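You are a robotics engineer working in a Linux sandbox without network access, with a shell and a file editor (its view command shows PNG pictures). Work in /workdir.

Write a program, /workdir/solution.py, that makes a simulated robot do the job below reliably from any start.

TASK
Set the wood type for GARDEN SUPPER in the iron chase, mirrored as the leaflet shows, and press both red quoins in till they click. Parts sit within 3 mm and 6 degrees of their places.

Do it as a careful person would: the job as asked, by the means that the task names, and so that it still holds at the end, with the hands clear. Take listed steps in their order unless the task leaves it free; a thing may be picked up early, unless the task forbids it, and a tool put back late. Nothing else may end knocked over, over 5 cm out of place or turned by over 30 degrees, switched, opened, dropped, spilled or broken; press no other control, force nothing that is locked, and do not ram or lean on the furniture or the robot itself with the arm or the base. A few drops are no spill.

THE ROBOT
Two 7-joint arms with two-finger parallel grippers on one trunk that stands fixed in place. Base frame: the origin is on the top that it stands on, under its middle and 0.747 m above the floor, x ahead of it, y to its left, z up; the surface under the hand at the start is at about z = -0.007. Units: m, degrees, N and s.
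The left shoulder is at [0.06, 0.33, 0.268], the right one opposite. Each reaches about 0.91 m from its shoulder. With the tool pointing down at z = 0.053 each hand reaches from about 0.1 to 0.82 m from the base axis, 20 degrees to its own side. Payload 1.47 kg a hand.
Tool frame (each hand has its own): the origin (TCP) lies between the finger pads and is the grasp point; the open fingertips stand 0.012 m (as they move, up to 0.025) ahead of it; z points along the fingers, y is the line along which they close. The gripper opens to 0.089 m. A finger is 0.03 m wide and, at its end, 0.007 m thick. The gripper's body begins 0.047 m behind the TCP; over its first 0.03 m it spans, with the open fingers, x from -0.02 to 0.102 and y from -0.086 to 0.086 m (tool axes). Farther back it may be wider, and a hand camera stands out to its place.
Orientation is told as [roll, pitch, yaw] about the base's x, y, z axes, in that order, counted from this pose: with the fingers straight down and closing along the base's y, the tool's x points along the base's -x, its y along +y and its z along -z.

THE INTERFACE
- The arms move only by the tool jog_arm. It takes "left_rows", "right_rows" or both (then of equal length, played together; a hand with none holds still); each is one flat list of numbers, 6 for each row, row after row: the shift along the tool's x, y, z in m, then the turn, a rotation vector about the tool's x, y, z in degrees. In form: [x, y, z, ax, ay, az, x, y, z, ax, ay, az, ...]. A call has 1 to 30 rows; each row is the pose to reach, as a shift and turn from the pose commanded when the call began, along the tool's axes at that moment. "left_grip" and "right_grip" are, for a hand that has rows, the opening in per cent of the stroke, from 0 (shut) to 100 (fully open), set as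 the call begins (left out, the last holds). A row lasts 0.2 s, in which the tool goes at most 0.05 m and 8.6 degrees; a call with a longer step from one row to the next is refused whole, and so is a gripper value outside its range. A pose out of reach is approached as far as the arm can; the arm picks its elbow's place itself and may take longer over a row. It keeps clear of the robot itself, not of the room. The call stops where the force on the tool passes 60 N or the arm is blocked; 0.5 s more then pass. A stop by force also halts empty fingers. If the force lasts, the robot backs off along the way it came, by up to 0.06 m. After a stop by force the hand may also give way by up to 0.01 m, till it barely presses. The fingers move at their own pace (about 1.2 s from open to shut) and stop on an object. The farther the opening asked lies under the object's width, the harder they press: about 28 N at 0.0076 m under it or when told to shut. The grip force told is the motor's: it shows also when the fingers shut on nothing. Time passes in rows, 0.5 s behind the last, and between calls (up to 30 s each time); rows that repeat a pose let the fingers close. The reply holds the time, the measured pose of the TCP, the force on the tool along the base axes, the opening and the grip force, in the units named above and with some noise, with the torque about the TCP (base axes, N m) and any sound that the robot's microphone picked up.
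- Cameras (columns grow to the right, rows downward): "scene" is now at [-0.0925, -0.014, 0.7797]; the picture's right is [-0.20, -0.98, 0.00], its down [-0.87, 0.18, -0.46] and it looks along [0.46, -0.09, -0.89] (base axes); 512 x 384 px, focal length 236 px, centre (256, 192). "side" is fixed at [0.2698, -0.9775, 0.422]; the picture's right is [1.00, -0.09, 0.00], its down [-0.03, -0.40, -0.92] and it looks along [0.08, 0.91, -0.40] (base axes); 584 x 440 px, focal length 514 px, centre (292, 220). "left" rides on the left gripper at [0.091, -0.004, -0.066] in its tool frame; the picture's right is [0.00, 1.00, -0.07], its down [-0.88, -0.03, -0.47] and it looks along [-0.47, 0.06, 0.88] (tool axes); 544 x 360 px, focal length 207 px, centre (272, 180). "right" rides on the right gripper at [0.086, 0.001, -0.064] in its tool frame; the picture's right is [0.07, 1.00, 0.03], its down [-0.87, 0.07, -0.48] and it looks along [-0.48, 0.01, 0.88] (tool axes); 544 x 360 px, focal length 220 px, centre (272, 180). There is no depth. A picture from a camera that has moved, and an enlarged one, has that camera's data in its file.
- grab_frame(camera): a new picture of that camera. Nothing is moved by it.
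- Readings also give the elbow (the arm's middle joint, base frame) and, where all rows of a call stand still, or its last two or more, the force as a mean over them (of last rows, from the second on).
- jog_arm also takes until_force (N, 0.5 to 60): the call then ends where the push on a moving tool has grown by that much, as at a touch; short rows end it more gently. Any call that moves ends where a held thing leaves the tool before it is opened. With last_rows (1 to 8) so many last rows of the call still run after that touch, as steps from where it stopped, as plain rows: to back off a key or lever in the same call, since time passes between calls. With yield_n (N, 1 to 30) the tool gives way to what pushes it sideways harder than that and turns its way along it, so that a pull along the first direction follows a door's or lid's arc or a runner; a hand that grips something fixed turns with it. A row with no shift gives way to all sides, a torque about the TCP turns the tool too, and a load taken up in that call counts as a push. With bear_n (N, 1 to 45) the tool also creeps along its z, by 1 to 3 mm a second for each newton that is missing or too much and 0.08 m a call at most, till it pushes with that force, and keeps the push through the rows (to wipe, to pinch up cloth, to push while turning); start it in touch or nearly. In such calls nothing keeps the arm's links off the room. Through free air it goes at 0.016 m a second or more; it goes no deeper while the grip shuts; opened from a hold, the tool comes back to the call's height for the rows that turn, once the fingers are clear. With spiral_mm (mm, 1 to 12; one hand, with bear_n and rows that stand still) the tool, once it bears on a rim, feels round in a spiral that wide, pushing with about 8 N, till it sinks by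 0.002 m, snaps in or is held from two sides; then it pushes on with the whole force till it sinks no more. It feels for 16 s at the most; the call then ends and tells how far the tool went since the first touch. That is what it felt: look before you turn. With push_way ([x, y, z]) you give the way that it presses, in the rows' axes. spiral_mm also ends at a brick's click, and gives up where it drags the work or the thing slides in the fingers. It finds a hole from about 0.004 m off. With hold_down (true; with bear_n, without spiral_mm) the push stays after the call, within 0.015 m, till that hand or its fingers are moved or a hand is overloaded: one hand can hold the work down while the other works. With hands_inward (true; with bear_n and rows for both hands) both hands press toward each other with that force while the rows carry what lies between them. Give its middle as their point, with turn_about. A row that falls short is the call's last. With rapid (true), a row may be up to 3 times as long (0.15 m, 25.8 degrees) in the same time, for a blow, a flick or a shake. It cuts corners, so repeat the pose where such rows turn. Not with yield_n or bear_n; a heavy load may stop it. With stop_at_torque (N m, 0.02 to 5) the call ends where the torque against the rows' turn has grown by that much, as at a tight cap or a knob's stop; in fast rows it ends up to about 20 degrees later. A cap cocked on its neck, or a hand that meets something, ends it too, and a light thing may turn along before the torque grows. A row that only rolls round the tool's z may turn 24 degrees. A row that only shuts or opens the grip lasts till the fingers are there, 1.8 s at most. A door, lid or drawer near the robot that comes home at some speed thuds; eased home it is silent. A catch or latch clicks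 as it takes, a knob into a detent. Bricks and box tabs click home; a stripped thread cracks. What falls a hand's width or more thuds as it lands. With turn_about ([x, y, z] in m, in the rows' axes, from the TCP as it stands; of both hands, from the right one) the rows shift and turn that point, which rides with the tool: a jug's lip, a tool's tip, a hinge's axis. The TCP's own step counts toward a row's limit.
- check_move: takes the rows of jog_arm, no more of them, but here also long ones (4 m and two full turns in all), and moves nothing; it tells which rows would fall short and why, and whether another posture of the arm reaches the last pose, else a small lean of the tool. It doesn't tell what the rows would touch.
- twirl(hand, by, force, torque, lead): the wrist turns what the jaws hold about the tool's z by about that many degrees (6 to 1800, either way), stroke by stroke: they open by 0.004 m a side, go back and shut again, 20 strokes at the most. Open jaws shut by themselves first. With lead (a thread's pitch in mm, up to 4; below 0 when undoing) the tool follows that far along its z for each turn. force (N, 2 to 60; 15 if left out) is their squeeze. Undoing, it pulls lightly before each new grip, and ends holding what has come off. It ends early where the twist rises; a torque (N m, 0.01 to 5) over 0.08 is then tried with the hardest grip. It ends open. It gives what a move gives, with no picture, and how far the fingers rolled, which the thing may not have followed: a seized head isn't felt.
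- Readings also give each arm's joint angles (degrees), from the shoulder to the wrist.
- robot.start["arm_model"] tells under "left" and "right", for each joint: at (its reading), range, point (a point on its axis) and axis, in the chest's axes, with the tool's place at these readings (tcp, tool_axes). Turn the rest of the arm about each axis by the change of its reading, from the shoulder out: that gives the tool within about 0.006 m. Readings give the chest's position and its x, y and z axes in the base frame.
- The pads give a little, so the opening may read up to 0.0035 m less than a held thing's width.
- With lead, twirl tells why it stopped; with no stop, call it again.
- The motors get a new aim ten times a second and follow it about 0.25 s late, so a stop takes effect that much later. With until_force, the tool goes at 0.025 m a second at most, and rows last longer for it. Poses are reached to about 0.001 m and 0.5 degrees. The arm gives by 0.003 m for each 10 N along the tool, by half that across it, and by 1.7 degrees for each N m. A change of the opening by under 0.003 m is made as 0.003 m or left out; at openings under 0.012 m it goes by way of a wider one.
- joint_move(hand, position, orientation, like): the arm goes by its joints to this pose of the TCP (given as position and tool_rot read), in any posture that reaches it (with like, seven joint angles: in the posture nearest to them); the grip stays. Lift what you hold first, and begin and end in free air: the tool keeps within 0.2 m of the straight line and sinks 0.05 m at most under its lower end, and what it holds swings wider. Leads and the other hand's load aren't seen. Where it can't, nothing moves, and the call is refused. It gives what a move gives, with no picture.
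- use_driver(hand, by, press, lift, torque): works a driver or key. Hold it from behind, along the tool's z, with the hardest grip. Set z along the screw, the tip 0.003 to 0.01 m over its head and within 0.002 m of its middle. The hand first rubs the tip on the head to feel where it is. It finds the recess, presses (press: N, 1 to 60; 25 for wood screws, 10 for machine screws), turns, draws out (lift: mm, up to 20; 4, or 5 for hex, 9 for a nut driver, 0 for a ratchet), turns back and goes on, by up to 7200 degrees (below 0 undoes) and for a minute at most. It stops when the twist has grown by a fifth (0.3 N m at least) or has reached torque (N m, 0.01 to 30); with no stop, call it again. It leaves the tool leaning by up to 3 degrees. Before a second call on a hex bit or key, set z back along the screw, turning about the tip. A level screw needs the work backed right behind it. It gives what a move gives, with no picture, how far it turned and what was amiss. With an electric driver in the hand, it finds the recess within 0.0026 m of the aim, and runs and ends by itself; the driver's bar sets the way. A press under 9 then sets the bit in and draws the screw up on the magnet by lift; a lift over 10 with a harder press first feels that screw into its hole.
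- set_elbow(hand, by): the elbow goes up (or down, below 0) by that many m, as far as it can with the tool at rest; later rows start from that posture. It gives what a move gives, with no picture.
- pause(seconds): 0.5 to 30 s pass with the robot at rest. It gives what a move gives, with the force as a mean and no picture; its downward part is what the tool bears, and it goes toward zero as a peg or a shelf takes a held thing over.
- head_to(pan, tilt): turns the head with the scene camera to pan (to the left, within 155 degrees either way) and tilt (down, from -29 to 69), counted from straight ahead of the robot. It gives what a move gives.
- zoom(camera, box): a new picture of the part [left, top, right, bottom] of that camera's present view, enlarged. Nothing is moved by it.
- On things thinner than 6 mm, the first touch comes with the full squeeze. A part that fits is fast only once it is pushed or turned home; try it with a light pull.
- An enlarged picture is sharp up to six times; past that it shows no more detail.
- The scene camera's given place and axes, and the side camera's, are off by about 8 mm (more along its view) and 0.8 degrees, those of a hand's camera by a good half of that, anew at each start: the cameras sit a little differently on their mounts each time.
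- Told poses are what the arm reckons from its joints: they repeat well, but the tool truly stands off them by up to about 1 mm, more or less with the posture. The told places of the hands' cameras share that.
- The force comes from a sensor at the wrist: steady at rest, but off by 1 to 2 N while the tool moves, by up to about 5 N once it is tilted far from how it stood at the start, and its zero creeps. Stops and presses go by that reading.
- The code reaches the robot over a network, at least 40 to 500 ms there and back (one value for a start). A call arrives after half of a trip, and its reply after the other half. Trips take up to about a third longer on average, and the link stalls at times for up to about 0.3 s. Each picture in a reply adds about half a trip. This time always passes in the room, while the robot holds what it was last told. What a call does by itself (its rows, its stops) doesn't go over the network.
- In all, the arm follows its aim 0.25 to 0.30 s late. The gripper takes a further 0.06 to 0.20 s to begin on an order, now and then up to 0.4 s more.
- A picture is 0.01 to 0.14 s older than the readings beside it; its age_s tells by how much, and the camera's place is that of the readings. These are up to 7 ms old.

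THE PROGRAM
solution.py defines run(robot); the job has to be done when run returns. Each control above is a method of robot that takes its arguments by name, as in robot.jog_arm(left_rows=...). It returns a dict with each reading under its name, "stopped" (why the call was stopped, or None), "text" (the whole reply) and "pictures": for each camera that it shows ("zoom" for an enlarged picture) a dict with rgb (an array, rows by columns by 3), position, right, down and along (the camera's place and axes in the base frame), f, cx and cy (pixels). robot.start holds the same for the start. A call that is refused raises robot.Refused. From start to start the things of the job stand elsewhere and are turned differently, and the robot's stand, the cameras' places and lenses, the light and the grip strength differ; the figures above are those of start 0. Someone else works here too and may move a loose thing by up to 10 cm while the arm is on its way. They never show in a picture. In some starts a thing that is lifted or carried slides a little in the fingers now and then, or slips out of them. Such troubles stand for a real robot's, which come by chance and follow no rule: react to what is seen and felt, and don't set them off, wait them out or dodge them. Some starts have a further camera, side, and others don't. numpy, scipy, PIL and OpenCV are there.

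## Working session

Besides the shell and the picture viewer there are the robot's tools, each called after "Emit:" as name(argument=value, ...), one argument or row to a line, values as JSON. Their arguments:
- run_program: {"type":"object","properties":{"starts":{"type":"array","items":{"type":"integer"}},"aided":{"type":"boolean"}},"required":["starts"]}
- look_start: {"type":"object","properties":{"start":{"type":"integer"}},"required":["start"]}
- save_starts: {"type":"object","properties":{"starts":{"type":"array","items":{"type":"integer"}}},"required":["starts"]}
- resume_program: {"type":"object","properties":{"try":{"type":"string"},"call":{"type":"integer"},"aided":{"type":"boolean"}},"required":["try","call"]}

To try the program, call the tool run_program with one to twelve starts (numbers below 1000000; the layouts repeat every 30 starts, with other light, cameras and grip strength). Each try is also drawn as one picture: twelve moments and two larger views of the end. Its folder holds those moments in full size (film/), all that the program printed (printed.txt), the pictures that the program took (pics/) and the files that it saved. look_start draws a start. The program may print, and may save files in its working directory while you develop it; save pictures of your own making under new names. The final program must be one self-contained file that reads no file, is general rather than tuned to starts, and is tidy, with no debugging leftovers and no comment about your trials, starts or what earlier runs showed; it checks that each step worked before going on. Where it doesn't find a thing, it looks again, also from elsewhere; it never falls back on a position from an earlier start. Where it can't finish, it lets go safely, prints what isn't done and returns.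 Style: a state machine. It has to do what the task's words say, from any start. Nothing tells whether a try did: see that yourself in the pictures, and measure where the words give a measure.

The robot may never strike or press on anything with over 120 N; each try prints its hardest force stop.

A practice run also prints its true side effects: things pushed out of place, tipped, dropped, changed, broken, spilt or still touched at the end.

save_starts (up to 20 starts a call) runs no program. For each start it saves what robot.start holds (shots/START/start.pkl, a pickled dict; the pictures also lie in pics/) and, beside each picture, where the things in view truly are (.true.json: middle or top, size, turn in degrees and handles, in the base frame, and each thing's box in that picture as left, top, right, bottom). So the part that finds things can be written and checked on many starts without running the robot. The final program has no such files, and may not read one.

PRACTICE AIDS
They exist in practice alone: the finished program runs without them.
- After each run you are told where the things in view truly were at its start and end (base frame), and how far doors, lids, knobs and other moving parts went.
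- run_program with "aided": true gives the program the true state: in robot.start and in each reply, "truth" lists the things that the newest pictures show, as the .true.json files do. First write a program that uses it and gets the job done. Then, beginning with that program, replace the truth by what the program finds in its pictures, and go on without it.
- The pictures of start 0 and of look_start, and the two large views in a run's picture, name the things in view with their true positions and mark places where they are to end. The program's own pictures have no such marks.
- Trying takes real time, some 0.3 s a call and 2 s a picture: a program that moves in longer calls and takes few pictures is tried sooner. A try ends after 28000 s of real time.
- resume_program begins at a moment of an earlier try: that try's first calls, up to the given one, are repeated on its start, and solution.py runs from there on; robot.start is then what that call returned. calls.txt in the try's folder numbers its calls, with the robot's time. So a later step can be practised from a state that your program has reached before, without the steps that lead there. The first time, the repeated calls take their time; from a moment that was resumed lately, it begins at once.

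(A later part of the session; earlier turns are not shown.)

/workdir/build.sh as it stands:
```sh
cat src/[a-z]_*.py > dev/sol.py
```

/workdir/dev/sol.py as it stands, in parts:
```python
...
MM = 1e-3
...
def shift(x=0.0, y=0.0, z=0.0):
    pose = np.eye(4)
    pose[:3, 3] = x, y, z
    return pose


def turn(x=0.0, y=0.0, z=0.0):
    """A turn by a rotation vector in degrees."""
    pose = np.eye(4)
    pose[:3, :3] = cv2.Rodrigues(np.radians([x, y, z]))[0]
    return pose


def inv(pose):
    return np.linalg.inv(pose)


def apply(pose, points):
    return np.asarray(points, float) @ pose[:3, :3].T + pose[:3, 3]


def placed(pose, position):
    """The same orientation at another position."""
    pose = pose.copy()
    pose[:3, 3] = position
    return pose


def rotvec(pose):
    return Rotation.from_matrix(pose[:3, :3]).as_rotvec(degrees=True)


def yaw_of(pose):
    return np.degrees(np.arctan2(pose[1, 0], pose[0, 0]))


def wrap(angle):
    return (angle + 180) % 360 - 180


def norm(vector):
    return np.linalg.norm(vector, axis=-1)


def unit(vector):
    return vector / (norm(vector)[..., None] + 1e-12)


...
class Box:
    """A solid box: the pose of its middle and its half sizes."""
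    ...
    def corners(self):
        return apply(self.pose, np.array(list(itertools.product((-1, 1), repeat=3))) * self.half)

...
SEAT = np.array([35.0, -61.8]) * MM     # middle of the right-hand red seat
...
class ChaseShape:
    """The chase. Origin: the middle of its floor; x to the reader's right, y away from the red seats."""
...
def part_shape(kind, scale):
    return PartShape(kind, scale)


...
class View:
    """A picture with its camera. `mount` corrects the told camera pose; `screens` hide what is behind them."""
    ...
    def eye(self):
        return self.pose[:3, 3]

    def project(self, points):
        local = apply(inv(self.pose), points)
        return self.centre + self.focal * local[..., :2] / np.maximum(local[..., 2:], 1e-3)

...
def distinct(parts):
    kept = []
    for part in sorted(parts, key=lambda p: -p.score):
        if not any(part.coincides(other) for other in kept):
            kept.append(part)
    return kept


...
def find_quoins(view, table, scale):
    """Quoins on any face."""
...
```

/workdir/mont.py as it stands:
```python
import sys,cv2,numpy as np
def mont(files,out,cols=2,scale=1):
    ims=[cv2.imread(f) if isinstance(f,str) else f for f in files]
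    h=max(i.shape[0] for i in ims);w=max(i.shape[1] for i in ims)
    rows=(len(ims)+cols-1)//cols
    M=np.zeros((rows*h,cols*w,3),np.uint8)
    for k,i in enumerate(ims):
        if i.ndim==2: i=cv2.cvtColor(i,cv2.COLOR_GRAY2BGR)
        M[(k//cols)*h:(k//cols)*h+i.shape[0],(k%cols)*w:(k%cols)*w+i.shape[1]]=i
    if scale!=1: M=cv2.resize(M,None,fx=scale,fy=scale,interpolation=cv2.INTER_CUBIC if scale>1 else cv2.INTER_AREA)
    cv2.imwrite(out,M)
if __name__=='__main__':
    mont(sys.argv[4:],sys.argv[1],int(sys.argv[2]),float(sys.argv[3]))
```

View /tmp/m.png

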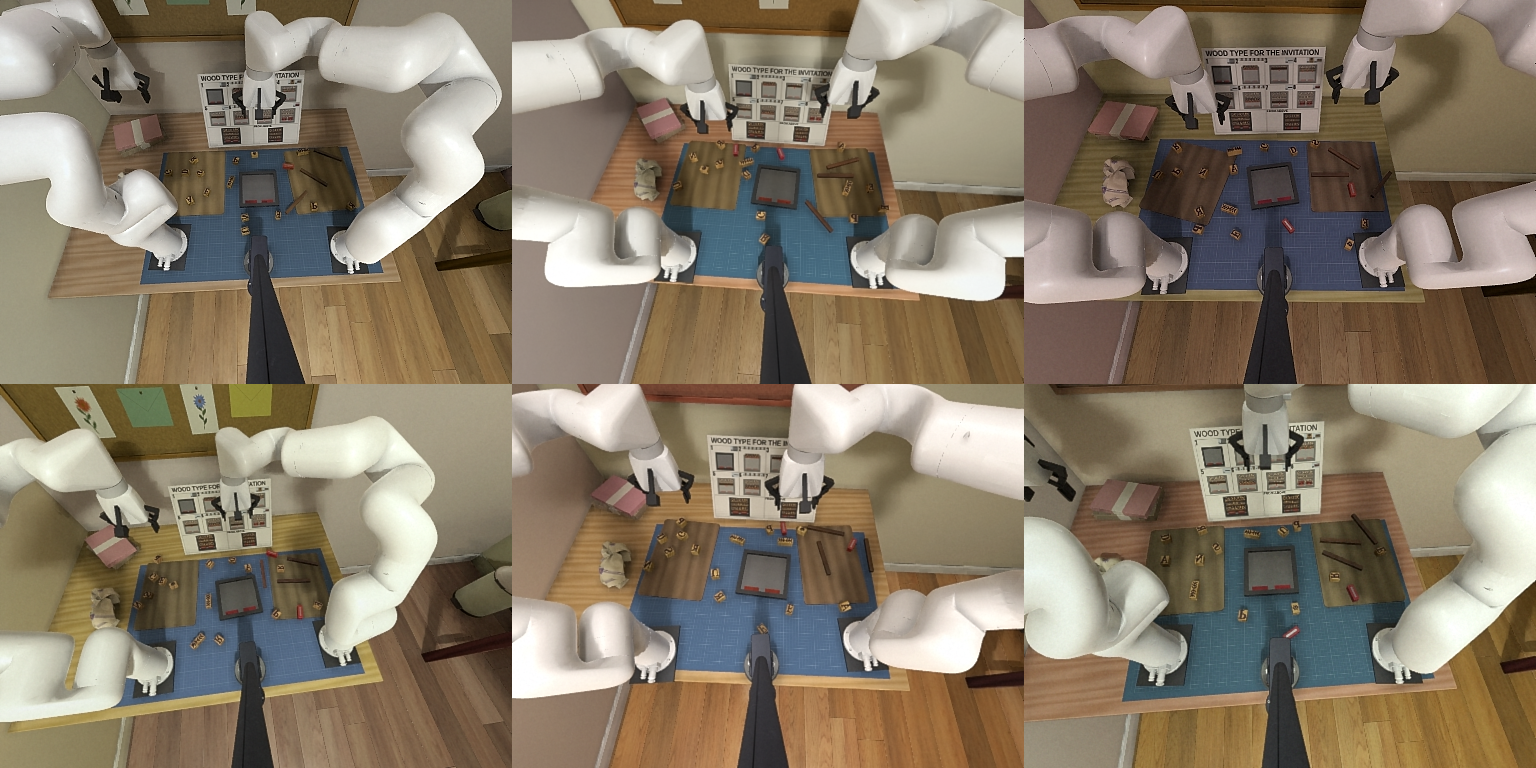

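```bash
cd /workdir && cat > src/e_arm.py <<'EOF'


# ---------------------------------------------------------------- the robot

DOWN = np.diag([-1.0, 1.0, -1.0, 1.0])  # the tool pointing down and closing along y
STROKE = 88.7 * MM
FINGER_HALF_WIDTH = 15 * MM
FINGER_THICKNESS = 7 * MM


def tip_length(opening):
    """How far the fingertips stand ahead of the TCP; they swing on links."""
    return np.sqrt((55 * MM) ** 2 - (opening / 2 - 9 * MM) ** 2) - 30 * MM


class Link:
    """The robot's controls, and its newest readings."""

    def __init__(self, robot):
        self.robot = robot
        self.readings = dict(robot.start)

    def call(self, control, **arguments):
        reply = getattr(self.robot, control)(**arguments)
        self.readings.update(reply)
        return reply


class Camera:
    """One of the robot's cameras. `carrier` gives the pose of what it rides on."""

    def __init__(self, link, name, carrier=lambda: np.eye(4)):
        self.link, self.name, self.carrier = link, name, carrier
        self.mount = np.eye(4)
        self.frame = self.whole()
        self.on_carrier = inv(carrier()) @ self.frame.told

    def whole(self):
        return View(self.link.call("grab_frame", camera=self.name)["pictures"][self.name], self.mount)

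    def close_up(self, points):
        """An enlarged picture of the part of the view that these points span."""
        self.frame.told, self.frame.mount = self.carrier() @ self.on_carrier, self.mount
        pixels = self.frame.project(points)
        low = np.clip(pixels.min(axis=0), 0, self.frame.size - 40)
        high = np.clip(pixels.max(axis=0), low + 40, self.frame.size)
        reply = self.link.call("zoom", camera=self.name, box=[int(edge) for edge in (*low, *high)])
        return View(reply["pictures"]["zoom"], self.mount)


class Arm:
    """One arm: its readings, its kinematics and its plain moves."""

    def __init__(self, link, name):
        self.link, self.name = link, name
        model = link.readings["arm_model"][name]
        chest = shift(*link.readings["chest position"])
        chest[:3, :3] = Rotation.from_matrix(np.transpose(link.readings["chest axes"])).as_matrix()
        self.rest_joints, self.limits = np.array(model["at"]), np.array(model["range"])
        self.points, self.axes = apply(chest, model["point"]), unit(np.array(model["axis"]) @ chest[:3, :3].T)
        self.rest_tool = chest @ shift(*model["tcp"])
        self.rest_tool[:3, :3] @= Rotation.from_matrix(np.transpose(model["tool_axes"])).as_matrix()
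        self.shoulder = self.points[0]
        self.side = np.sign(self.shoulder[1])
        self.camera = Camera(link, name, lambda: self.pose)

    def reading(self, what):
        return np.array(self.link.readings[f"{self.name}_{what}"], float)

    @property
    def pose(self):
        pose = shift(*self.reading("position"))
        pose[:3, :3] = Rotation.from_euler("xyz", self.reading("tool_rot"), degrees=True).as_matrix()
        return pose @ DOWN

    @property
    def joints(self):
        return self.reading("joint angles")

    @property
    def opening(self):
        return float(self.reading("gripper_width"))

    @property
    def force(self):
        return self.reading("ft_force")

    def chain(self, joints):
        """The tool's pose at these joint angles, with a point on each joint's axis and the axes."""
        rotation, offset, points, axes = np.eye(3), np.zeros(3), [], []
        for point, axis, angle in zip(self.points, self.axes, np.radians(joints - self.rest_joints)):
            points.append(rotation @ point + offset)
            axes.append(rotation @ axis)
            rotation = rotation @ cv2.Rodrigues(axis * angle)[0]
            offset = points[-1] - rotation @ point
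        moved = shift(*offset)
        moved[:3, :3] = rotation
        return moved @ self.rest_tool, np.array(points), np.array(axes)

    def solve(self, pose, near=None):
        """Joint angles for a pose, with the elbow up or near the given ones; None if it is out of reach."""
        if near is None:
            out = apply(pose, (0, 0, -0.25)) - self.shoulder
            joints = np.array([self.axes[0, 2] * np.degrees(np.arctan2(out[1], out[0])), 0, 0, 115, 0, 65, 0])
            joints[6] = yaw_of(inv(self.chain(joints)[0]) @ pose) * np.sign(self.axes[6] @ self.rest_tool[:3, 2])
        else:
            joints = near
        for _ in range(30):
            tool, points, axes = self.chain(joints)
            miss = np.r_[pose[:3, 3] - tool[:3, 3], 0.2 * cv2.Rodrigues(pose[:3, :3] @ tool[:3, :3].T)[0].ravel()]
            if norm(miss) < 0.3 * MM:
                joints = wrap(joints - self.limits.mean(axis=1)) + self.limits.mean(axis=1) if near is None else joints
                return joints if self.slack(joints) > 2 else None
            slopes = np.hstack([np.cross(axes, tool[:3, 3] - points), 0.2 * axes]).T * [1, 1, 0, 1, 1, 1, 1]
            step = np.degrees(slopes.T @ np.linalg.solve(slopes @ slopes.T + 1e-4 * np.eye(6), miss))
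            joints = joints + step * min(1, 30 / abs(step).max())
        return None

    def slack(self, joints):
        """Degrees left to the nearest end of a joint."""
        return min((joints - self.limits[:, 0]).min(), (self.limits[:, 1] - joints).min())

    def rows_along(self, path, step):
        """Rows that lead through these poses in steps of that length at the most."""
        back, last, rows = inv(self.pose), np.eye(4), []
        for pose in path:
            leg = inv(last) @ back @ pose
            count = max(1, int(np.ceil(norm(leg[:3, 3]) / step)), int(np.ceil(norm(rotvec(leg)) / 8.4)))
            for part in np.arange(1, count + 1) / count:
                row = last @ shift(*leg[:3, 3] * part) @ turn(*rotvec(leg) * part)
                rows.append([*row[:3, 3], *rotvec(row)])
            last = back @ pose
        return np.array(rows)

    def move(self, *path, step=0.04, opening=None, **options):
        """Moves the tool through these poses on straight lines. Returns why it was stopped, or None."""
        start, rows = self.pose, self.rows_along(path, step)
        grip = {} if opening is None else {f"{self.name}_grip": float(np.clip(100 * opening / STROKE, 0, 100))}
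        stopped = self.link.call("jog_arm", **{f"{self.name}_rows": rows[:30].ravel().tolist()}, **grip, **options)["stopped"]
        if stopped or len(rows) <= 30:
            return stopped
        return self.move(*(start @ shift(*row[:3]) @ turn(*row[3:]) for row in rows[30:]), step=1.1 * step, **options)

    def reaches(self, *path):
        rows = self.rows_along(path, 0.04)[:30].ravel().tolist()
        return "fall short" not in self.link.call("check_move", **{f"{self.name}_rows": rows})["text"]

    def swing(self, pose, joints):
        """Goes to a pose by the joints. Returns whether it got there."""
        angles = Rotation.from_matrix((pose @ DOWN)[:3, :3]).as_euler("xyz", degrees=True)
        try:
            return not self.link.call("joint_move", hand=self.name, position=pose[:3, 3].tolist(),
                                      orientation=angles.tolist(), like=joints.tolist())["stopped"]
        except self.link.robot.Refused:
            return False
EOF
cat > dev/x1.py <<'EOF'


def run(robot):
    import pickle
    np.set_printoptions(precision=1, suppress=True)
    link = Link(robot)
    arms = {n: Arm(link, n) for n in ("left", "right")}
    T = robot.start["truth"]
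    cal = pickle.load(open('/workdir/dev/cal.pkl', 'rb'))['runs/009_start0/log.pkl'] if 0 else CAL
    for n, a in arms.items(): a.camera.mount = np.array(cal[n][0])
    S = cal['right'][2]; CH = ChaseShape(S)
    def park(a):
        p = shift(.2, a.side * .55, .25) @ turn(z=180) @ DOWN
        print('park', a.swing(p, a.solve(p)), a.joints)
    def say(a, tag, st=None):
        C = np.array(cal[a.name][1])
        extra = [l for l in link.readings['text'].split('\n') if not l.startswith(('left', 'right', 'chest', 'head', 'clock')) and 'as much as was asked' not in l]
        print(tag, apply(inv(C), a.pose[:3, 3]) * 1e3, 'F', C[:3, :3].T @ a.force, 'w', round(a.opening * 1e3, 1), a.reading('grasp_force'), 't', link.readings['clock'], (st or '')[:20], extra or '')
    for a in arms.values(): park(a)
    a = arms['right']; C = np.array(cal['right'][1])
    def up(p, h): return shift(z=h) @ p
    def travel(p):
        q0, q1 = a.joints, a.solve(p)
        n = int(abs(q1 - q0).max() / 7) + 1
        st = a.move(*[a.chain(q0 + (q1 - q0) * k / n)[0] for k in range(1, n)], p)
        print('travel', a.joints, q1, (a.pose - p)[:3, 3] * 1e3, rotvec(inv(p) @ a.pose), st, link.readings['clock'])
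    def chase_truth():
        a.camera.close_up(apply(C, CH.bounds.corners()))
        print('   truth', [(t['name'][:8], apply(inv(C), t['centre']) * 1e3, round(t['yaw'] - yaw_of(C)), t['tilt']) for t in link.readings['truth'] if norm(apply(inv(C), t['centre'])) < .1])
    def by(x=0, y=0, z=0): return shift(*C[:3, :3] @ np.array([x, y, z]) * MM) @ a.pose
    def fetch(P, sh, tip, off):
        w = 2 * sh.half[1]
        for flip in (0, 180):
            G = shift(off, 0, -sh.half[2] + tip + tip_length(w)) @ turn(z=flip) @ DOWN
            if a.solve(P @ G) is not None and a.slack(a.solve(P @ G)) > 8: break
        travel(up(P @ G, .07)); a.move(P @ G, opening=w + .016, step=.015); say(a, 'at')
        a.move(a.pose, opening=w - .009); say(a, 'grip')
        say(a, 'lift', a.move(up(a.pose, .07)))
        return G
    # a letter: floor, far wall, left wall with growing force
    t = [t for t in T if t['name'] == 'letter a block'][0]; sh = part_shape('A', S)
    P = shift(*t['centre']) @ turn(z=t['yaw']) @ shift(z=-sh.relief / 2)
    G = fetch(P, sh, CH.height + 2 * MM, 4 * MM)
    slot = C @ shift(-CH.inner[0] + sh.half[0] + 3 * MM, CH.inner[1] - sh.half[1] - 3 * MM, sh.half[2])
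    travel(up(slot @ G, .06)); a.move(up(slot @ G, .02)); a.camera.whole()
    say(a, 'down', a.move(up(slot @ G, .003), step=.004, until_force=3))
    say(a, 'floor', a.move(up(slot @ G, -.004), step=.001, until_force=3))
    a.move(by(z=.7)); say(a, 'eased')
    say(a, 'far', a.move(by(y=7), step=.001, until_force=3)); a.move(by(y=-.5)); say(a, 'eased')
    say(a, 'left', a.move(by(x=-7), step=.001, until_force=3)); a.move(by(x=-.5)); say(a, 'eased')
    chase_truth()
    for k in range(5): a.move(by(y=.7)); say(a, 'push')
    chase_truth()
    a.move(by(y=-4)); say(a, 'back')
    a.move(a.pose, opening=2 * sh.half[1] + .006); say(a, 'open'); a.move(up(a.pose, .07)); chase_truth()
    # a quoin
    p = shift(.379, -.518, .11) @ turn(z=150) @ DOWN
    travel(p); a.move(a.pose, opening=STROKE)
    v = a.camera.close_up(np.array([[.379, -.518, .01]]) + Box(np.eye(4), (.05, .05, .01)).corners())
    q = distinct(find_quoins(v, C[2, 3] - CH.floor, S))[0]; print(q.pose.round(3).tolist(), q.score, q.faced)
    sh = q.shape; P = placed(turn(z=yaw_of(q.pose)), q.pose[:3, 3])
    G = fetch(P, sh, 13.5 * MM * S, 0)
    slot = C @ shift(SEAT[0] * S, -CH.inner[1] + sh.half[1] + 3 * MM, sh.half[2])
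    travel(up(slot @ G, .06)); a.move(up(slot @ G, .02)); a.camera.whole()
    say(a, 'floor', a.move(up(slot @ G, -.004), step=.001, until_force=2))
    a.camera.whole()
    a.move(by(z=.7)); say(a, 'near', a.move(by(y=-7), step=.001, until_force=3)); a.move(by(y=.7)); say(a, 'eased')
    a.move(a.pose, opening=2 * sh.half[1] + .006); say(a, 'open'); a.camera.whole(); a.move(up(a.pose, .02), opening=None)
    a.move(a.pose, opening=.002); say(a, 'shut')
    say(a, 'touch', a.move(by(z=-20), step=.001, until_force=2))
    for k in range(14):
        say(a, 'press', a.move(by(z=-1)))
        if abs(a.force[2]) > 46: break
    a.move(up(a.pose, .07), opening=None); a.move(a.pose, opening=STROKE); chase_truth()
    # is the mast part of the robot?
    for p in (shift(.09, 0, .03) @ DOWN, shift(.05, 0, .03) @ DOWN, shift(.0, 0, .05) @ turn(z=180) @ DOWN):
        leg = inv(a.pose) @ p
        print(link.call('check_move', right_rows=[*leg[:3, 3], *rotvec(leg)])['text'])
EOF
cat > dev/mkx.sh <<'EOF'
sh build.sh
python3 -c "
import pickle
c=pickle.load(open('dev/cal.pkl','rb'))['runs/009_start$2/log.pkl']
print('CAL =',{h:(v[0].tolist(),v[1].tolist(),float(v[2])) for h,v in c.items()})" > /tmp/cal.py
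cat dev/sol.py /tmp/cal.py dev/$1 > solution.py
EOF
sh dev/mkx.sh x1.py 0; python3 -c "import solution"
```

```text
(no output)
```

Emit:
run_program(
  starts=[0],
  aided=true,
)

```text
start 0: the program ran to its end; ended at 117 s after 70 calls; force stops 0; side effects: none; picture: runs/011_start0/film.png
truly, at the start (base frame, m): iron chase middle [0.337, -0.085, 0.003], turned -89.0 degrees; letter g block middle [0.144, -0.077, 0.005], turned -43.0 degrees; letter a block middle [0.493, -0.171, 0.005], turned 142.0 degrees; letter r block middle [0.255, 0.049, 0.005], turned -20.0 degrees; letter d block middle [0.414, -0.443, 0.011], turned -99.0 degrees; letter e block middle [0.394, 0.234, 0.011], turned 82.0 degrees; letter n block middle [0.193, -0.163, 0.005], turned -107.0 degrees; spacing strip middle [0.354, -0.338, 0.005], turned 129.0 degrees; leaf block middle [0.493, -0.039, 0.005], turned 1.0 degrees; daisy block middle [0.167, -0.215, 0.005], turned 157.0 degrees; leaf block middle [0.331, 0.324, 0.011], turned -38.0 degrees; spacing strip middle [0.314, -0.389, 0.005], turned 142.0 degrees; letter s block middle [0.474, 0.081, 0.011], turned -146.0 degrees; letter u block middle [0.11, 0.08, 0.005], turned -3.0 degrees; letter p block middle [0.527, -0.383, 0.008], turned -85.0 degrees; letter p block middle [0.394, 0.177, 0.011], turned 101.0 degrees
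truly, at the end (base frame, m): iron chase middle [0.337, -0.085, 0.003], turned -90.0 degrees; letter g block middle [0.144, -0.077, 0.005], turned -43.0 degrees; letter a block middle [0.394, -0.023, 0.015], turned -90.0 degrees; letter r block middle [0.255, 0.049, 0.005], turned -20.0 degrees; letter d block middle [0.414, -0.443, 0.011], turned -99.0 degrees; letter e block middle [0.394, 0.234, 0.011], turned 82.0 degrees; letter n block middle [0.193, -0.163, 0.005], turned -107.0 degrees; spacing strip middle [0.354, -0.338, 0.005], turned 129.0 degrees; leaf block middle [0.493, -0.039, 0.005], turned 1.0 degrees; daisy block middle [0.167, -0.215, 0.005], turned 157.0 degrees; leaf block middle [0.331, 0.324, 0.011], turned -38.0 degrees; spacing strip middle [0.314, -0.389, 0.005], turned 142.0 degrees; letter s block middle [0.474, 0.081, 0.011], turned -146.0 degrees; letter u block middle [0.11, 0.08, 0.005], turned -3.0 degrees; letter p block middle [0.527, -0.383, 0.008], turned -85.0 degrees; letter p block middle [0.394, 0.177, 0.011], turned 101.0 degrees
  41.5  90.2] [-30.6  -6.8   0.  147.4  -0.   39.4 105.7] [-0.7 -0.1 -0.1] [ 0.2 -0.  -0.1] None 59.3
at [433.6  38.5  30. ] F [0.  0.4 0.5] w 34.7 0.1 t 61.2  
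grip [433.6  38.7  30.4] F [0.  0.6 0.4] w 18.9 22.7 t 63.0  
lift [433.4  38.5 100.6] F [-0.6 -0.2 -0.7] w 18.9 22.3 t 64.5  
travel [  2.9 -28.2  44.3 159.8  28.   44.9 -67.9] [ 43.9 -21.2   0.  161.1  -0.   40.1 -46.6] [-0.5 -0.4  0.3] [ 0.1 -0.1 -0.5] None 74.8
floor [ 37.  -61.9  39.9] F [ 0.4 -0.4  5. ] w 18.9 22.4 t 82.0 stopped in row 22 (r 
near [ 36.5 -64.7  40.1] F [-1.8 -2.7 -0.5] w 18.9 22.7 t 85.4 stopped in row 3 (ri ['heard: snap']
eased [ 36.5 -64.7  40. ] F [-2.  -1.9 -1.9] w 18.9 22.5 t 86.6  
open [ 36.9 -63.6  41.3] F [-0.1  0.2  0.3] w 24.8 0.0 t 87.9  
shut [ 36.2 -62.9  60.4] F [-0.4  0.2  0.2] w 1.9 0.1 t 91.4  
touch [ 36.9 -62.9  46.8] F [-0.2  0.6  0.8] w 1.9 0.0 t 95.5 stopped in row 16 (r 
press [ 36.8 -62.9  46.7] F [ 0.9 -0.8  4.5] w 1.5 0.1 t 96.6  
press [ 36.6 -62.7  46.4] F [ 1.5 -1.6  7.3] w 0.0 21.8 t 97.7  
press [ 36.6 -62.7  46.4] F [ 1.8 -1.6  7.4] w 0.0 21.8 t 98.9  
press [ 36.6 -62.7  46.4] F [ 3.4 -0.3  9.8] w 0.0 22.0 t 100.0  
press [ 36.6 -62.6  46.4] F [ 3.9 -4.  14.1] w 0.0 21.9 t 101.1  
press [ 36.6 -62.7  46.4] F [ 5.5 -2.7 16.7] w 0.0 21.9 t 102.2  
press [ 36.6 -62.7  46.4] F [ 6.7 -3.9 20.2] w 0.0 22.3 t 103.4  
press [ 36.6 -62.6  46.3] F [ 7.8 -5.  23.6] w 0.0 22.3 t 104.5  
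press [ 36.6 -62.6  46.3] F [ 9.1 -6.  27. ] w 0.0 21.6 t 105.6  
press [ 36.5 -62.6  46.3] F [10.4 -7.1 30.6] w 0.0 22.7 t 106.7  
press [ 36.5 -62.6  46.3] F [11.9 -8.3 34.2] w 0.0 22.4 t 107.8  
press [ 36.5 -62.6  46.3] F [13.3 -9.3 37.6] w 0.0 21.7 t 108.9  
press [ 36.5 -62.5  46.3] F [ 14.8 -10.3  41.3] w 0.0 21.8 t 110.0  
press [ 36.5 -62.5  46.3] F [ 16.5 -11.2  44.9] w 0.0 22.1 t 111.1  
   truth [('iron cha', array([-0.1, -0. ,  0.7]), -1, 0), ('letter a', array([-61.6,  57.6,  12.7]), -1, 0)]
right hand would fall short: row 1 (row 1: the arm would meet the robot's body; short by 0.039 m and 15.0 degrees; no clear posture reaches the last pose from here; it does with the tool turned by [-21.0, 21.0, 0.0] degrees about the base axes)
right hand would fall short: row 1 (row 1: the arm would meet the robot's body; short by 0.075 m and 25.0 degrees; no clear posture reaches the last pose from here)
right hand would fall short: row 1 (row 1: the arm would meet the robot's body; short by 0.074 m and 21.0 degrees; no clear posture reaches the last pose from here)
```

```bash
cd /workdir && head -28 runs/011_start0/printed.txt | cut -c1-260; ls runs/011_start0/pics; python3 mont.py /tmp/m.png 3 1 $(ls runs/011_start0/pics/*.png | tail -7 | grep -v xxx | sed -n '1p;3p;5p;6p;7p;4p')
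```

```text
park True [-55.  -44.3  -2.1 150.   -1.5  74.2 -56. ]
park True [-55.1 -44.2  -2.  149.9  -1.2  74.3 -56.2]
travel [-29.7  14.2  51.2 129.  -16.4  43.4  70.8] [ 20.5   8.7   0.  129.3  -0.   42.   58.6] [-1.5  0.  -2. ] [-0.3 -0.   0. ] None 11.9
at [ 84.6 152.6  28.2] F [-0.3 -0.1  0.5] w 48.0 0.1 t 13.9  
grip [ 84.7 152.6  28.4] F [-0.4 -0.1  0.6] w 31.3 23.6 t 15.6  
lift [ 84.6 151.7  97.2] F [ 0.2 -0.   0. ] w 31.3 23.1 t 16.9  
travel [-32.7  28.9  77.4 129.7 -38.   50.  -20.8] [ 42.    6.9   0.  131.9  -0.   41.3 -48.5] [ 0.7 -0.6  0.5] [-0.1  0.1  0.2] None 21.4
down [-55.   56.7  40. ] F [-0.4 -0.1  0.4] w 31.3 23.7 t 25.3  
floor [-53.6  56.4  37.8] F [-0.2  0.   0.7] w 31.3 23.4 t 27.3 stopped in row 5 (ri 
eased [-53.4  56.3  38.6] F [-0.4 -0.2  0.5] w 31.3 23.3 t 28.4  
far [-54.1  58.8  38.2] F [-0.5 -0.9 -0.1] w 31.3 23.1 t 30.6 stopped in row 6 (ri 
eased [-54.1  58.7  38.2] F [-0.4 -0.6  0. ] w 31.3 23.3 t 31.7  
left [-57.   58.7  37.7] F [ 0.9  0.2 -0.2] w 31.3 23.1 t 34.0 stopped in row 7 (ri 
eased [-57.1  58.7  38.1] F [ 2.4 -0.  -0.6] w 31.3 23.3 t 35.1  
   truth [('iron cha', array([-0.1, -0. ,  0.7]), 0, 0), ('letter a', array([-61.6,  58.6,  12.7]), 0, 0)]
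push [-57.1  58.7  38.2] F [ 2.7 -0.2 -0.5] w 31.3 23.3 t 36.8  
push [-57.1  58.9  38.1] F [ 3.4 -1.9  0.9] w 31.3 23.4 t 37.9  
push [-57.1  58.9  38.1] F [ 3.3 -1.9  0.6] w 31.3 22.9 t 39.0  
push [-57.1  59.   38. ] F [ 3.6 -3.8  1.8] w 31.3 23.3 t 40.1  
push [-57.   58.9  37.9] F [ 3.3 -5.4  1.8] w 31.3 23.3 t 41.2  
   truth [('iron cha', array([-0.1, -0. ,  0.7]), 0, 0), ('letter a', array([-61.6,  58.6,  12.7]), 0, 0)]
back [-57.   58.2  39. ] F [ 1.3  1.  -0.3] w 31.3 23.5 t 43.0  
open [-57.5  57.4  38.2] F [-0.3 -0.1 -0.2] w 37.2 0.0 t 44.3  
   truth [('iron cha', array([-0.1, -0. ,  0.7]), 0, 0), ('letter a', array([-61.6,  57.6,  12.7]), -1, 0)]
travel [-76.4 -10.6  46.3 146.2  11.6  42.   -9.7] [-30.6  -7.9   0.  147.1  -0.   40.8  -0.5] [ 2.1 -0.7  0.5] [ 0.1 -0.3 -0.4] None 51.9
[[0.722, -0.689, -0.057, 0.379], [0.691, 0.723, -0.001, -0.519], [0.043, -0.039, 0.998, 0.005], [0.0, 0.0, 0.0, 1.0]] 0.7928571428571428 True
travel [-93.6 -15.   64.  146.9  20.4  41.5  90.2] [-30.6  -6.8   0.  147.4  -0.   39.4 105.7] [-0.7 -0.1 -0.1] [ 0.2 -0.  -0.1] None 59.3
at [433.6  38.5  30. ] F [0.  0.4 0.5] w 34.7 0.1 t 61.2  
000_left.json
000_left.png
000_right.json
000_right.png
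000_scene.json
000_scene.png
000_side.json
000_side.png
001_left.json
001_left.png
002_right.json
002_right.png
014_right.json
014_right.png
024_zoom.json
024_zoom.png
031_zoom.json
031_zoom.png
036_zoom.json
036_zoom.png
040_zoom.json
040_zoom.png
051_right.json
051_right.png
054_right.json
054_right.png
060_right.json
060_right.png
084_zoom.json
084_zoom.png
```

View /tmp/m.png

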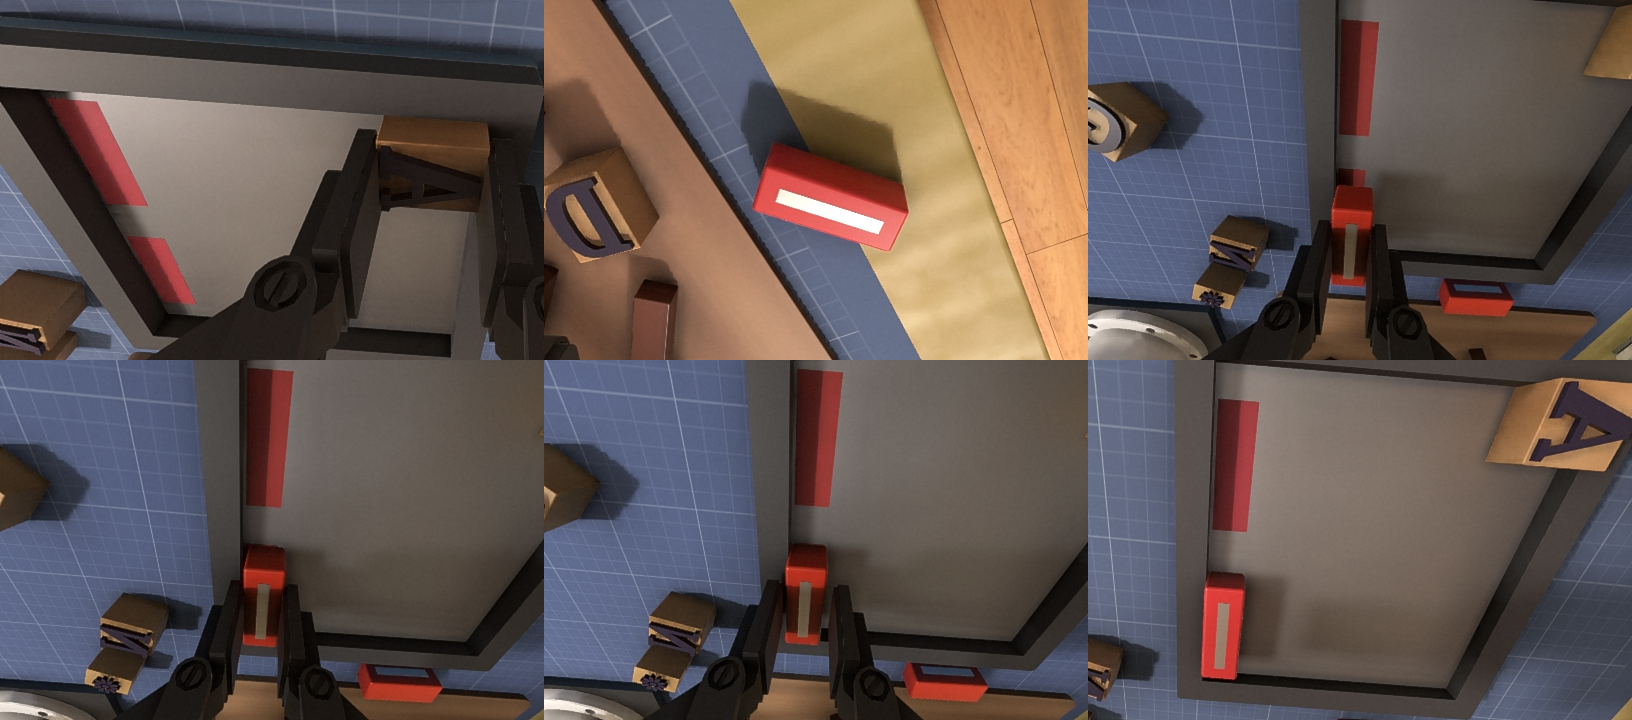

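```bash
cd /workdir && python3 - <<'EOF'
s=open('dev/x1.py').read()
head=s[:s.index("    # a letter: floor")]
open('dev/xhead.py','w').write(head)
body='''
    p = C @ shift(0, 0, .1) @ DOWN
    travel(p)
    def raw(rows, **k): link.call('jog_arm', right_rows=np.ravel(rows).tolist(), **k)
    link.call('pause', seconds=2); P0 = a.pose; cmd = np.zeros(3)
    def err(): return np.r_[(inv(P0) @ a.pose)[:3, 3] * 1e3 - cmd, rotvec(inv(P0) @ a.pose)]
    for d in ((30,0,0),(-30,0,0),(0,30,0),(0,-30,0),(0,0,30),(0,0,-30)):
        raw([[*np.array(d) * MM, 0, 0, 0]]); cmd += d; e = [err()]
        link.call('pause', seconds=.5); e.append(err()); link.call('pause', seconds=3); e.append(err()); raw([[0] * 6] * 3); e.append(err()); print(d, *e)
    for ax in (0, 1):
        out = []
        for d in [.25] * 8 + [-.25] * 8:
            r = np.zeros(6); r[ax] = d * MM; raw([r]); cmd[ax] += d; out.append(err()[:3])
        print(np.array(out).T)
    out = []
    for k in range(8):
        raw([[0, 0, .002 * i, 0, 0, 0] for i in (1, 2, 3)]); cmd[2] += 6; out.append(err())
    print(np.array(out).T)
    a.move(up(a.pose, .05))
    p = shift(.379, -.518, .11) @ turn(z=150) @ DOWN
    travel(p); a.move(a.pose, opening=STROKE)
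    v = a.camera.close_up(np.array([[.379, -.518, .01]]) + Box(np.eye(4), (.05, .05, .01)).corners())
    q = distinct(find_quoins(v, C[2, 3] - CH.floor, S))[0]
    sh = q.shape; P = placed(turn(z=yaw_of(q.pose)), q.pose[:3, 3])
    G = fetch(P, sh, 13.5 * MM * S, 0)
    slot = C @ shift(SEAT[0] * S, SEAT[1] * S + .0007, sh.half[2])
    travel(up(slot @ G, .06)); a.move(up(slot @ G, .02)); a.move(up(slot @ G, .02)); 
    say(a, 'in', a.move(up(slot @ G, .007), step=.001, until_force=2))
    for k in range(22):
        raw([[0, 0, .0005, 0, 0, 0]]); say(a, 'press')
        if abs(a.force[2]) > 15: break
    for k in range(12):
        raw([[0, 0, -.001, 0, 0, 0]]); say(a, 'pull')
'''
open('dev/x2.py','w').write(head+body)
EOF
sh dev/mkx.sh x2.py 0
```

```text
(no output)
```

Emit:
run_program(
  starts=[0],
  aided=true,
)

```text
start 0: the program ran to its end; ended at 184 s after 117 calls; force stops 0; side effects: the hand isn't clear of forme chase; picture: runs/012_start0/film.png
truly, at the start (base frame, m): iron chase middle [0.337, -0.085, 0.003], turned -89.0 degrees; letter g block middle [0.144, -0.077, 0.005], turned -43.0 degrees; letter a block middle [0.493, -0.171, 0.005], turned 142.0 degrees; letter r block middle [0.255, 0.049, 0.005], turned -20.0 degrees; letter d block middle [0.414, -0.443, 0.011], turned -99.0 degrees; letter e block middle [0.394, 0.234, 0.011], turned 82.0 degrees; letter n block middle [0.193, -0.163, 0.005], turned -107.0 degrees; spacing strip middle [0.354, -0.338, 0.005], turned 129.0 degrees; leaf block middle [0.493, -0.039, 0.005], turned 1.0 degrees; daisy block middle [0.167, -0.215, 0.005], turned 157.0 degrees; leaf block middle [0.331, 0.324, 0.011], turned -38.0 degrees; spacing strip middle [0.314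, -0.389, 0.005], turned 142.0 degrees; letter s block middle [0.474, 0.081, 0.011], turned -146.0 degrees; letter u block middle [0.11, 0.08, 0.005], turned -3.0 degrees; letter p block middle [0.527, -0.383, 0.008], turned -85.0 degrees; letter p block middle [0.394, 0.177, 0.011], turned 101.0 degrees
truly, at the end (base frame, m): iron chase middle [0.337, -0.085, 0.003], turned -89.0 degrees; letter g block middle [0.144, -0.077, 0.005], turned -43.0 degrees; letter a block middle [0.493, -0.171, 0.005], turned 142.0 degrees; letter r block middle [0.255, 0.049, 0.005], turned -20.0 degrees; letter d block middle [0.414, -0.443, 0.011], turned -99.0 degrees; letter e block middle [0.394, 0.234, 0.011], turned 82.0 degrees; letter n block middle [0.193, -0.163, 0.005], turned -107.0 degrees; spacing strip middle [0.354, -0.338, 0.005], turned 129.0 degrees; leaf block middle [0.493, -0.039, 0.005], turned 1.0 degrees; daisy block middle [0.167, -0.215, 0.005], turned 157.0 degrees; leaf block middle [0.331, 0.324, 0.011], turned -38.0 degrees; spacing strip middle [0.314, -0.389, 0.005], turned 142.0 degrees; letter s block middle [0.474, 0.081, 0.011], turned -146.0 degrees; letter u block middle [0.11, 0.08, 0.005], turned -3.0 degrees; letter p block middle [0.527, -0.383, 0.008], turned -85.0 degrees; letter p block middle [0.394, 0.177, 0.011], turned 101.0 degrees
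 0.4] w 10.5 0.0 t 127.3  
lift [433.4  38.8 100.6] F [-0.3  0.1 -0.1] w 10.5 0.0 t 128.6  
travel [ 15.  -25.   31.8 161.   19.7  41.8 -61.1] [ 44.2 -21.5   0.  161.3  -0.   40.2 -46.3] [0.7 0.3 0.6] [-0.3  0.5  0. ] None 139.2
in [ 36.6 -64.4  46.6] F [-0.1  0.3  0.5] w 10.5 0.0 t 145.6  
press [ 36.4 -64.4  45.6] F [-0.1  0.4  0.4] w 10.5 0.1 t 146.8  
press [ 36.4 -64.3  45.6] F [-0.1  0.4  0.6] w 10.5 0.2 t 147.9  
press [ 36.3 -64.2  44.5] F [-0.1  0.3  0.3] w 10.5 0.1 t 149.0  
press [ 36.3 -64.3  44.5] F [-0.2  0.3  0.4] w 10.5 0.0 t 150.2  
press [ 36.3 -64.2  43.6] F [0.  0.1 0.2] w 10.5 0.0 t 151.4  
press [ 36.4 -64.3  43.5] F [0.1 0.2 0.2] w 10.5 0.1 t 152.5  
press [ 36.5 -64.2  42.3] F [0.  0.3 0.1] w 10.5 0.2 t 153.6  
press [ 36.6 -64.3  42.2] F [0.1 0.5 0.3] w 10.5 0.0 t 154.7  
press [ 36.6 -64.3  42.2] F [0.  0.4 0.3] w 10.5 0.0 t 155.8  
press [ 36.5 -64.3  41.5] F [0.  0.3 0.2] w 10.5 0.1 t 156.9  
press [ 36.5 -64.3  41.6] F [-0.1  0.4  0.2] w 10.5 0.0 t 158.0  
press [ 36.4 -64.4  40.3] F [-0.2  0.   0.3] w 10.5 0.1 t 159.1  
press [ 36.4 -64.3  40.4] F [-0.1 -0.1  0.3] w 10.5 0.1 t 160.2  
press [ 36.6 -64.4  39.3] F [0.  0.1 0.4] w 10.5 0.1 t 161.3  
press [ 36.6 -64.3  39.4] F [-0.1  0.   0.3] w 10.5 0.0 t 162.4  
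press [ 36.3 -64.3  38.3] F [-0.1  0.5  0.3] w 10.5 0.1 t 163.6  
press [ 36.4 -64.3  38.3] F [-0.1  0.5  0.4] w 10.5 0.1 t 164.8  
press [ 36.4 -64.2  37.2] F [-0.2  0.2  0.4] w 10.5 0.0 t 165.9  
press [ 36.4 -64.2  37.2] F [-0.2  0.2  0.4] w 10.5 0.1 t 167.0  
press [ 36.3 -64.3  36.1] F [0.  0.4 0.5] w 10.5 0.1 t 168.1  
press [ 36.3 -64.3  36.1] F [-0.1  0.4  0.6] w 10.5 0.0 t 169.2  
press [ 36.2 -64.2  35.4] F [-0.7  0.5  0.5] w 10.5 0.1 t 170.3  
pull [ 36.5 -64.3  36.2] F [-0.3  0.3  0.1] w 10.5 0.0 t 171.4  
pull [ 36.2 -64.3  37.1] F [-0.4  0.3 -0.2] w 10.5 0.1 t 172.5  
pull [ 36.4 -64.4  38.4] F [-0.3  0.6  0.2] w 10.5 0.1 t 173.6  
pull [ 36.4 -64.1  39.3] F [-0.5  0.5  0.2] w 10.5 0.2 t 174.8  
pull [ 36.3 -64.2  40.2] F [-0.3  0.1  0.2] w 10.5 0.1 t 175.9  
pull [ 36.1 -63.9  41.3] F [-0.2  0.4  0.3] w 10.5 0.1 t 177.0  
pull [ 36.  -64.   42.3] F [-0.3  0.3  0.2] w 10.5 0.1 t 178.2  
pull [ 36.4 -64.3  43.7] F [-0.4  0.3  0.1] w 10.5 0.1 t 179.3  
pull [ 36.5 -64.4  44.4] F [-0.3  0.1  0.2] w 10.5 0.2 t 180.5  
pull [ 36.3 -64.4  45.3] F [-0.6  0.3  0.4] w 10.5 0.1 t 181.6  
pull [ 36.5 -64.3  46.4] F [-0.3  0.3  0.2] w 10.5 0.1 t 182.8  
pull [ 36.2 -64.3  47.4] F [-0.4  0.2  0.1] w 10.5 0.1 t 183.9
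```

```bash
cd /workdir && head -40 runs/012_start0/printed.txt | cut -c1-260
```

```text
park True [-55.  -44.3  -2.1 150.   -1.5  74.2 -56. ]
park True [-55.1 -44.2  -2.  149.9  -1.2  74.3 -56.2]
travel [ -3.6  -9.7  45.9 147.5  10.9  39.9 -57.1] [ 41.4  -6.9   0.  147.7  -0.   39.3 -49. ] [-1.5  0.  -1.5] [ 0.2 -0.1  0. ] None 12.9
(30, 0, 0) [-0.1 -0.2 -0.6 -0.  -0.1  0. ] [-0.4 -0.1 -0.4 -0.   0.  -0. ] [-0.4 -0.1 -0.3 -0.   0.  -0. ] [-0.4 -0.1 -0.3 -0.   0.  -0. ]
(-30, 0, 0) [-0.2  0.1 -0.5  0.   0.1 -0.1] [-0.2 -0.  -0.3 -0.   0.  -0. ] [-0.2 -0.  -0.3 -0.   0.  -0. ] [-0.2 -0.  -0.3 -0.   0.  -0. ]
(0, 30, 0) [-0.2  0.3 -0.2  0.1 -0.  -0. ] [-0.2  0.1 -0.3 -0.   0.  -0. ] [-0.2  0.1 -0.3 -0.   0.  -0. ] [-0.2  0.1 -0.3 -0.   0.  -0. ]
(0, -30, 0) [-0.1  0.1 -0.5 -0.1 -0.  -0.1] [ 0.2  0.2 -0.4 -0.   0.  -0. ] [ 0.1  0.2 -0.4 -0.   0.  -0. ] [ 0.1  0.2 -0.4 -0.   0.  -0. ]
(0, 0, 30) [-0.5 -0.1 -0.3  0.1 -0.  -0.1] [-0.7 -0.1 -0.5 -0.   0.  -0. ] [-0.7 -0.2 -0.5 -0.   0.  -0. ] [-0.7 -0.2 -0.5 -0.   0.  -0. ]
(0, 0, -30) [-0.7 -0.6 -0.2  0.  -0.  -0.1] [-0.2 -0.3  0.  -0.   0.  -0. ] [-0.2 -0.3 -0.1 -0.   0.  -0. ] [-0.2 -0.3 -0.1 -0.   0.  -0. ]
[[-0.4 -0.7 -0.9 -0.2 -0.5 -0.8 -1.  -1.3 -1.  -0.8 -0.5 -0.3 -0.   0.2
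  -0.3 -0.1]
 [-0.3 -0.3 -0.3 -0.1 -0.1 -0.1 -0.1 -0.1 -0.1 -0.1 -0.1 -0.1 -0.1 -0.1
  -0.1 -0.1]
 [-0.1 -0.1 -0.1  0.1  0.1  0.1  0.1  0.1  0.1  0.1  0.1  0.1  0.1  0.1
   0.1  0.1]]
[[-0.1 -0.1 -0.7 -0.6 -0.6 -0.6 -0.6 -0.6 -0.7 -0.4 -0.4 -0.4 -0.4 -0.4
  -0.2 -0.2]
 [-0.4 -0.6  0.1 -0.1 -0.4 -0.6 -0.9 -0.5  0.1 -0.6 -0.3 -0.   0.2  0.5
  -0.4 -0.1]
 [ 0.1  0.1  0.1  0.1  0.1  0.1  0.1 -0.6 -0.8 -0.8 -0.8 -0.8 -0.8 -0.8
  -0.8 -0.8]]
[[-0.  -0.  -0.4 -0.3  0.1  0.  -0.7 -0.4]
 [ 0.2  0.3  0.1  0.4 -0.4  0.  -0.1  0.1]
 [-0.1 -0.6 -0.5  0.2 -0.5 -0.6 -0.6 -0.4]
 [ 0.1 -0.  -0.  -0.   0.  -0.  -0.   0.1]
 [-0.   0.   0.   0.  -0.   0.   0.  -0. ]
 [-0.  -0.  -0.  -0.  -0.1 -0.  -0.  -0.1]]
travel [-50.1  -8.5  19.9 146.9   4.6  41.   -4.1] [-30.6  -7.9   0.  147.1  -0.   40.8  -0.5] [1.4 0.2 1.4] [ 0.1  0.2 -0.1] None 117.6
travel [-62.2  -7.8  32.  147.3   6.3  39.5 101.3] [-30.6  -6.7   0.  147.4  -0.   39.4 105.7] [-0.  -0.7 -0. ] [-0.   0.1  0.4] None 123.9
at [433.4  38.7  29.4] F [-0.1  0.   0.3] w 35.7 0.1 t 125.8  
grip [433.4  38.7  29.5] F [-0.1 -0.1  0.4] w 10.5 0.0 t 127.3  
lift [433.4  38.8 100.6] F [-0.3  0.1 -0.1] w 10.5 0.0 t 128.6  
travel [ 15.  -25.   31.8 161.   19.7  41.8 -61.1] [ 44.2 -21.5   0.  161.3  -0.   40.2 -46.3] [0.7 0.3 0.6] [-0.3  0.5  0. ] None 139.2
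in [ 36.6 -64.4  46.6] F [-0.1  0.3  0.5] w 10.5 0.0 t 145.6  
press [ 36.4 -64.4  45.6] F [-0.1  0.4  0.4] w 10.5 0.1 t 146.8  
press [ 36.4 -64.3  45.6] F [-0.1  0.4  0.6] w 10.5 0.2 t 147.9  
press [ 36.3 -64.2  44.5] F [-0.1  0.3  0.3] w 10.5 0.1 t 149.0  
press [ 36.3 -64.3  44.5] F [-0.2  0.3  0.4] w 10.5 0.0 t 150.2  
press [ 36.3 -64.2  43.6] F [0.  0.1 0.2] w 10.5 0.0 t 151.4  
press [ 36.4 -64.3  43.5] F [0.1 0.2 0.2] w 10.5 0.1 t 152.5  
```

```bash
cd /workdir && ls runs/012_start0/film runs/012_start0/pics; sed -n 1,3p runs/012_start0/calls.txt | cut -c1-200;  sed -n 70,80p runs/012_start0/calls.txt | cut -c1-160
```

```text
runs/012_start0/film:
00_0s.png
01_13s.png
02_30s.png
03_46s.png
04_62s.png
05_79s.png
06_91s.png
07_109s.png
08_124s.png
09_146s.png
10_171s.png
11_184s.png

runs/012_start0/pics:
000_left.json
000_left.png
000_right.json
000_right.png
000_scene.json
000_scene.png
000_side.json
000_side.png
001_left.json
001_left.png
002_right.json
002_right.png
092_zoom.json
092_zoom.png
1 0.2 s grab_frame
2 0.8 s grab_frame
3 3.9 s joint_move
70 111.8 s jog_arm
71 113.1 s jog_arm
72 117.6 s jog_arm
73 118.8 s jog_arm
74 119.1 s zoom
75 123.9 s jog_arm
76 125.8 s jog_arm
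77 127.3 s jog_arm
78 128.6 s jog_arm
79 135.5 s jog_arm
80 139.2 s jog_arm
```

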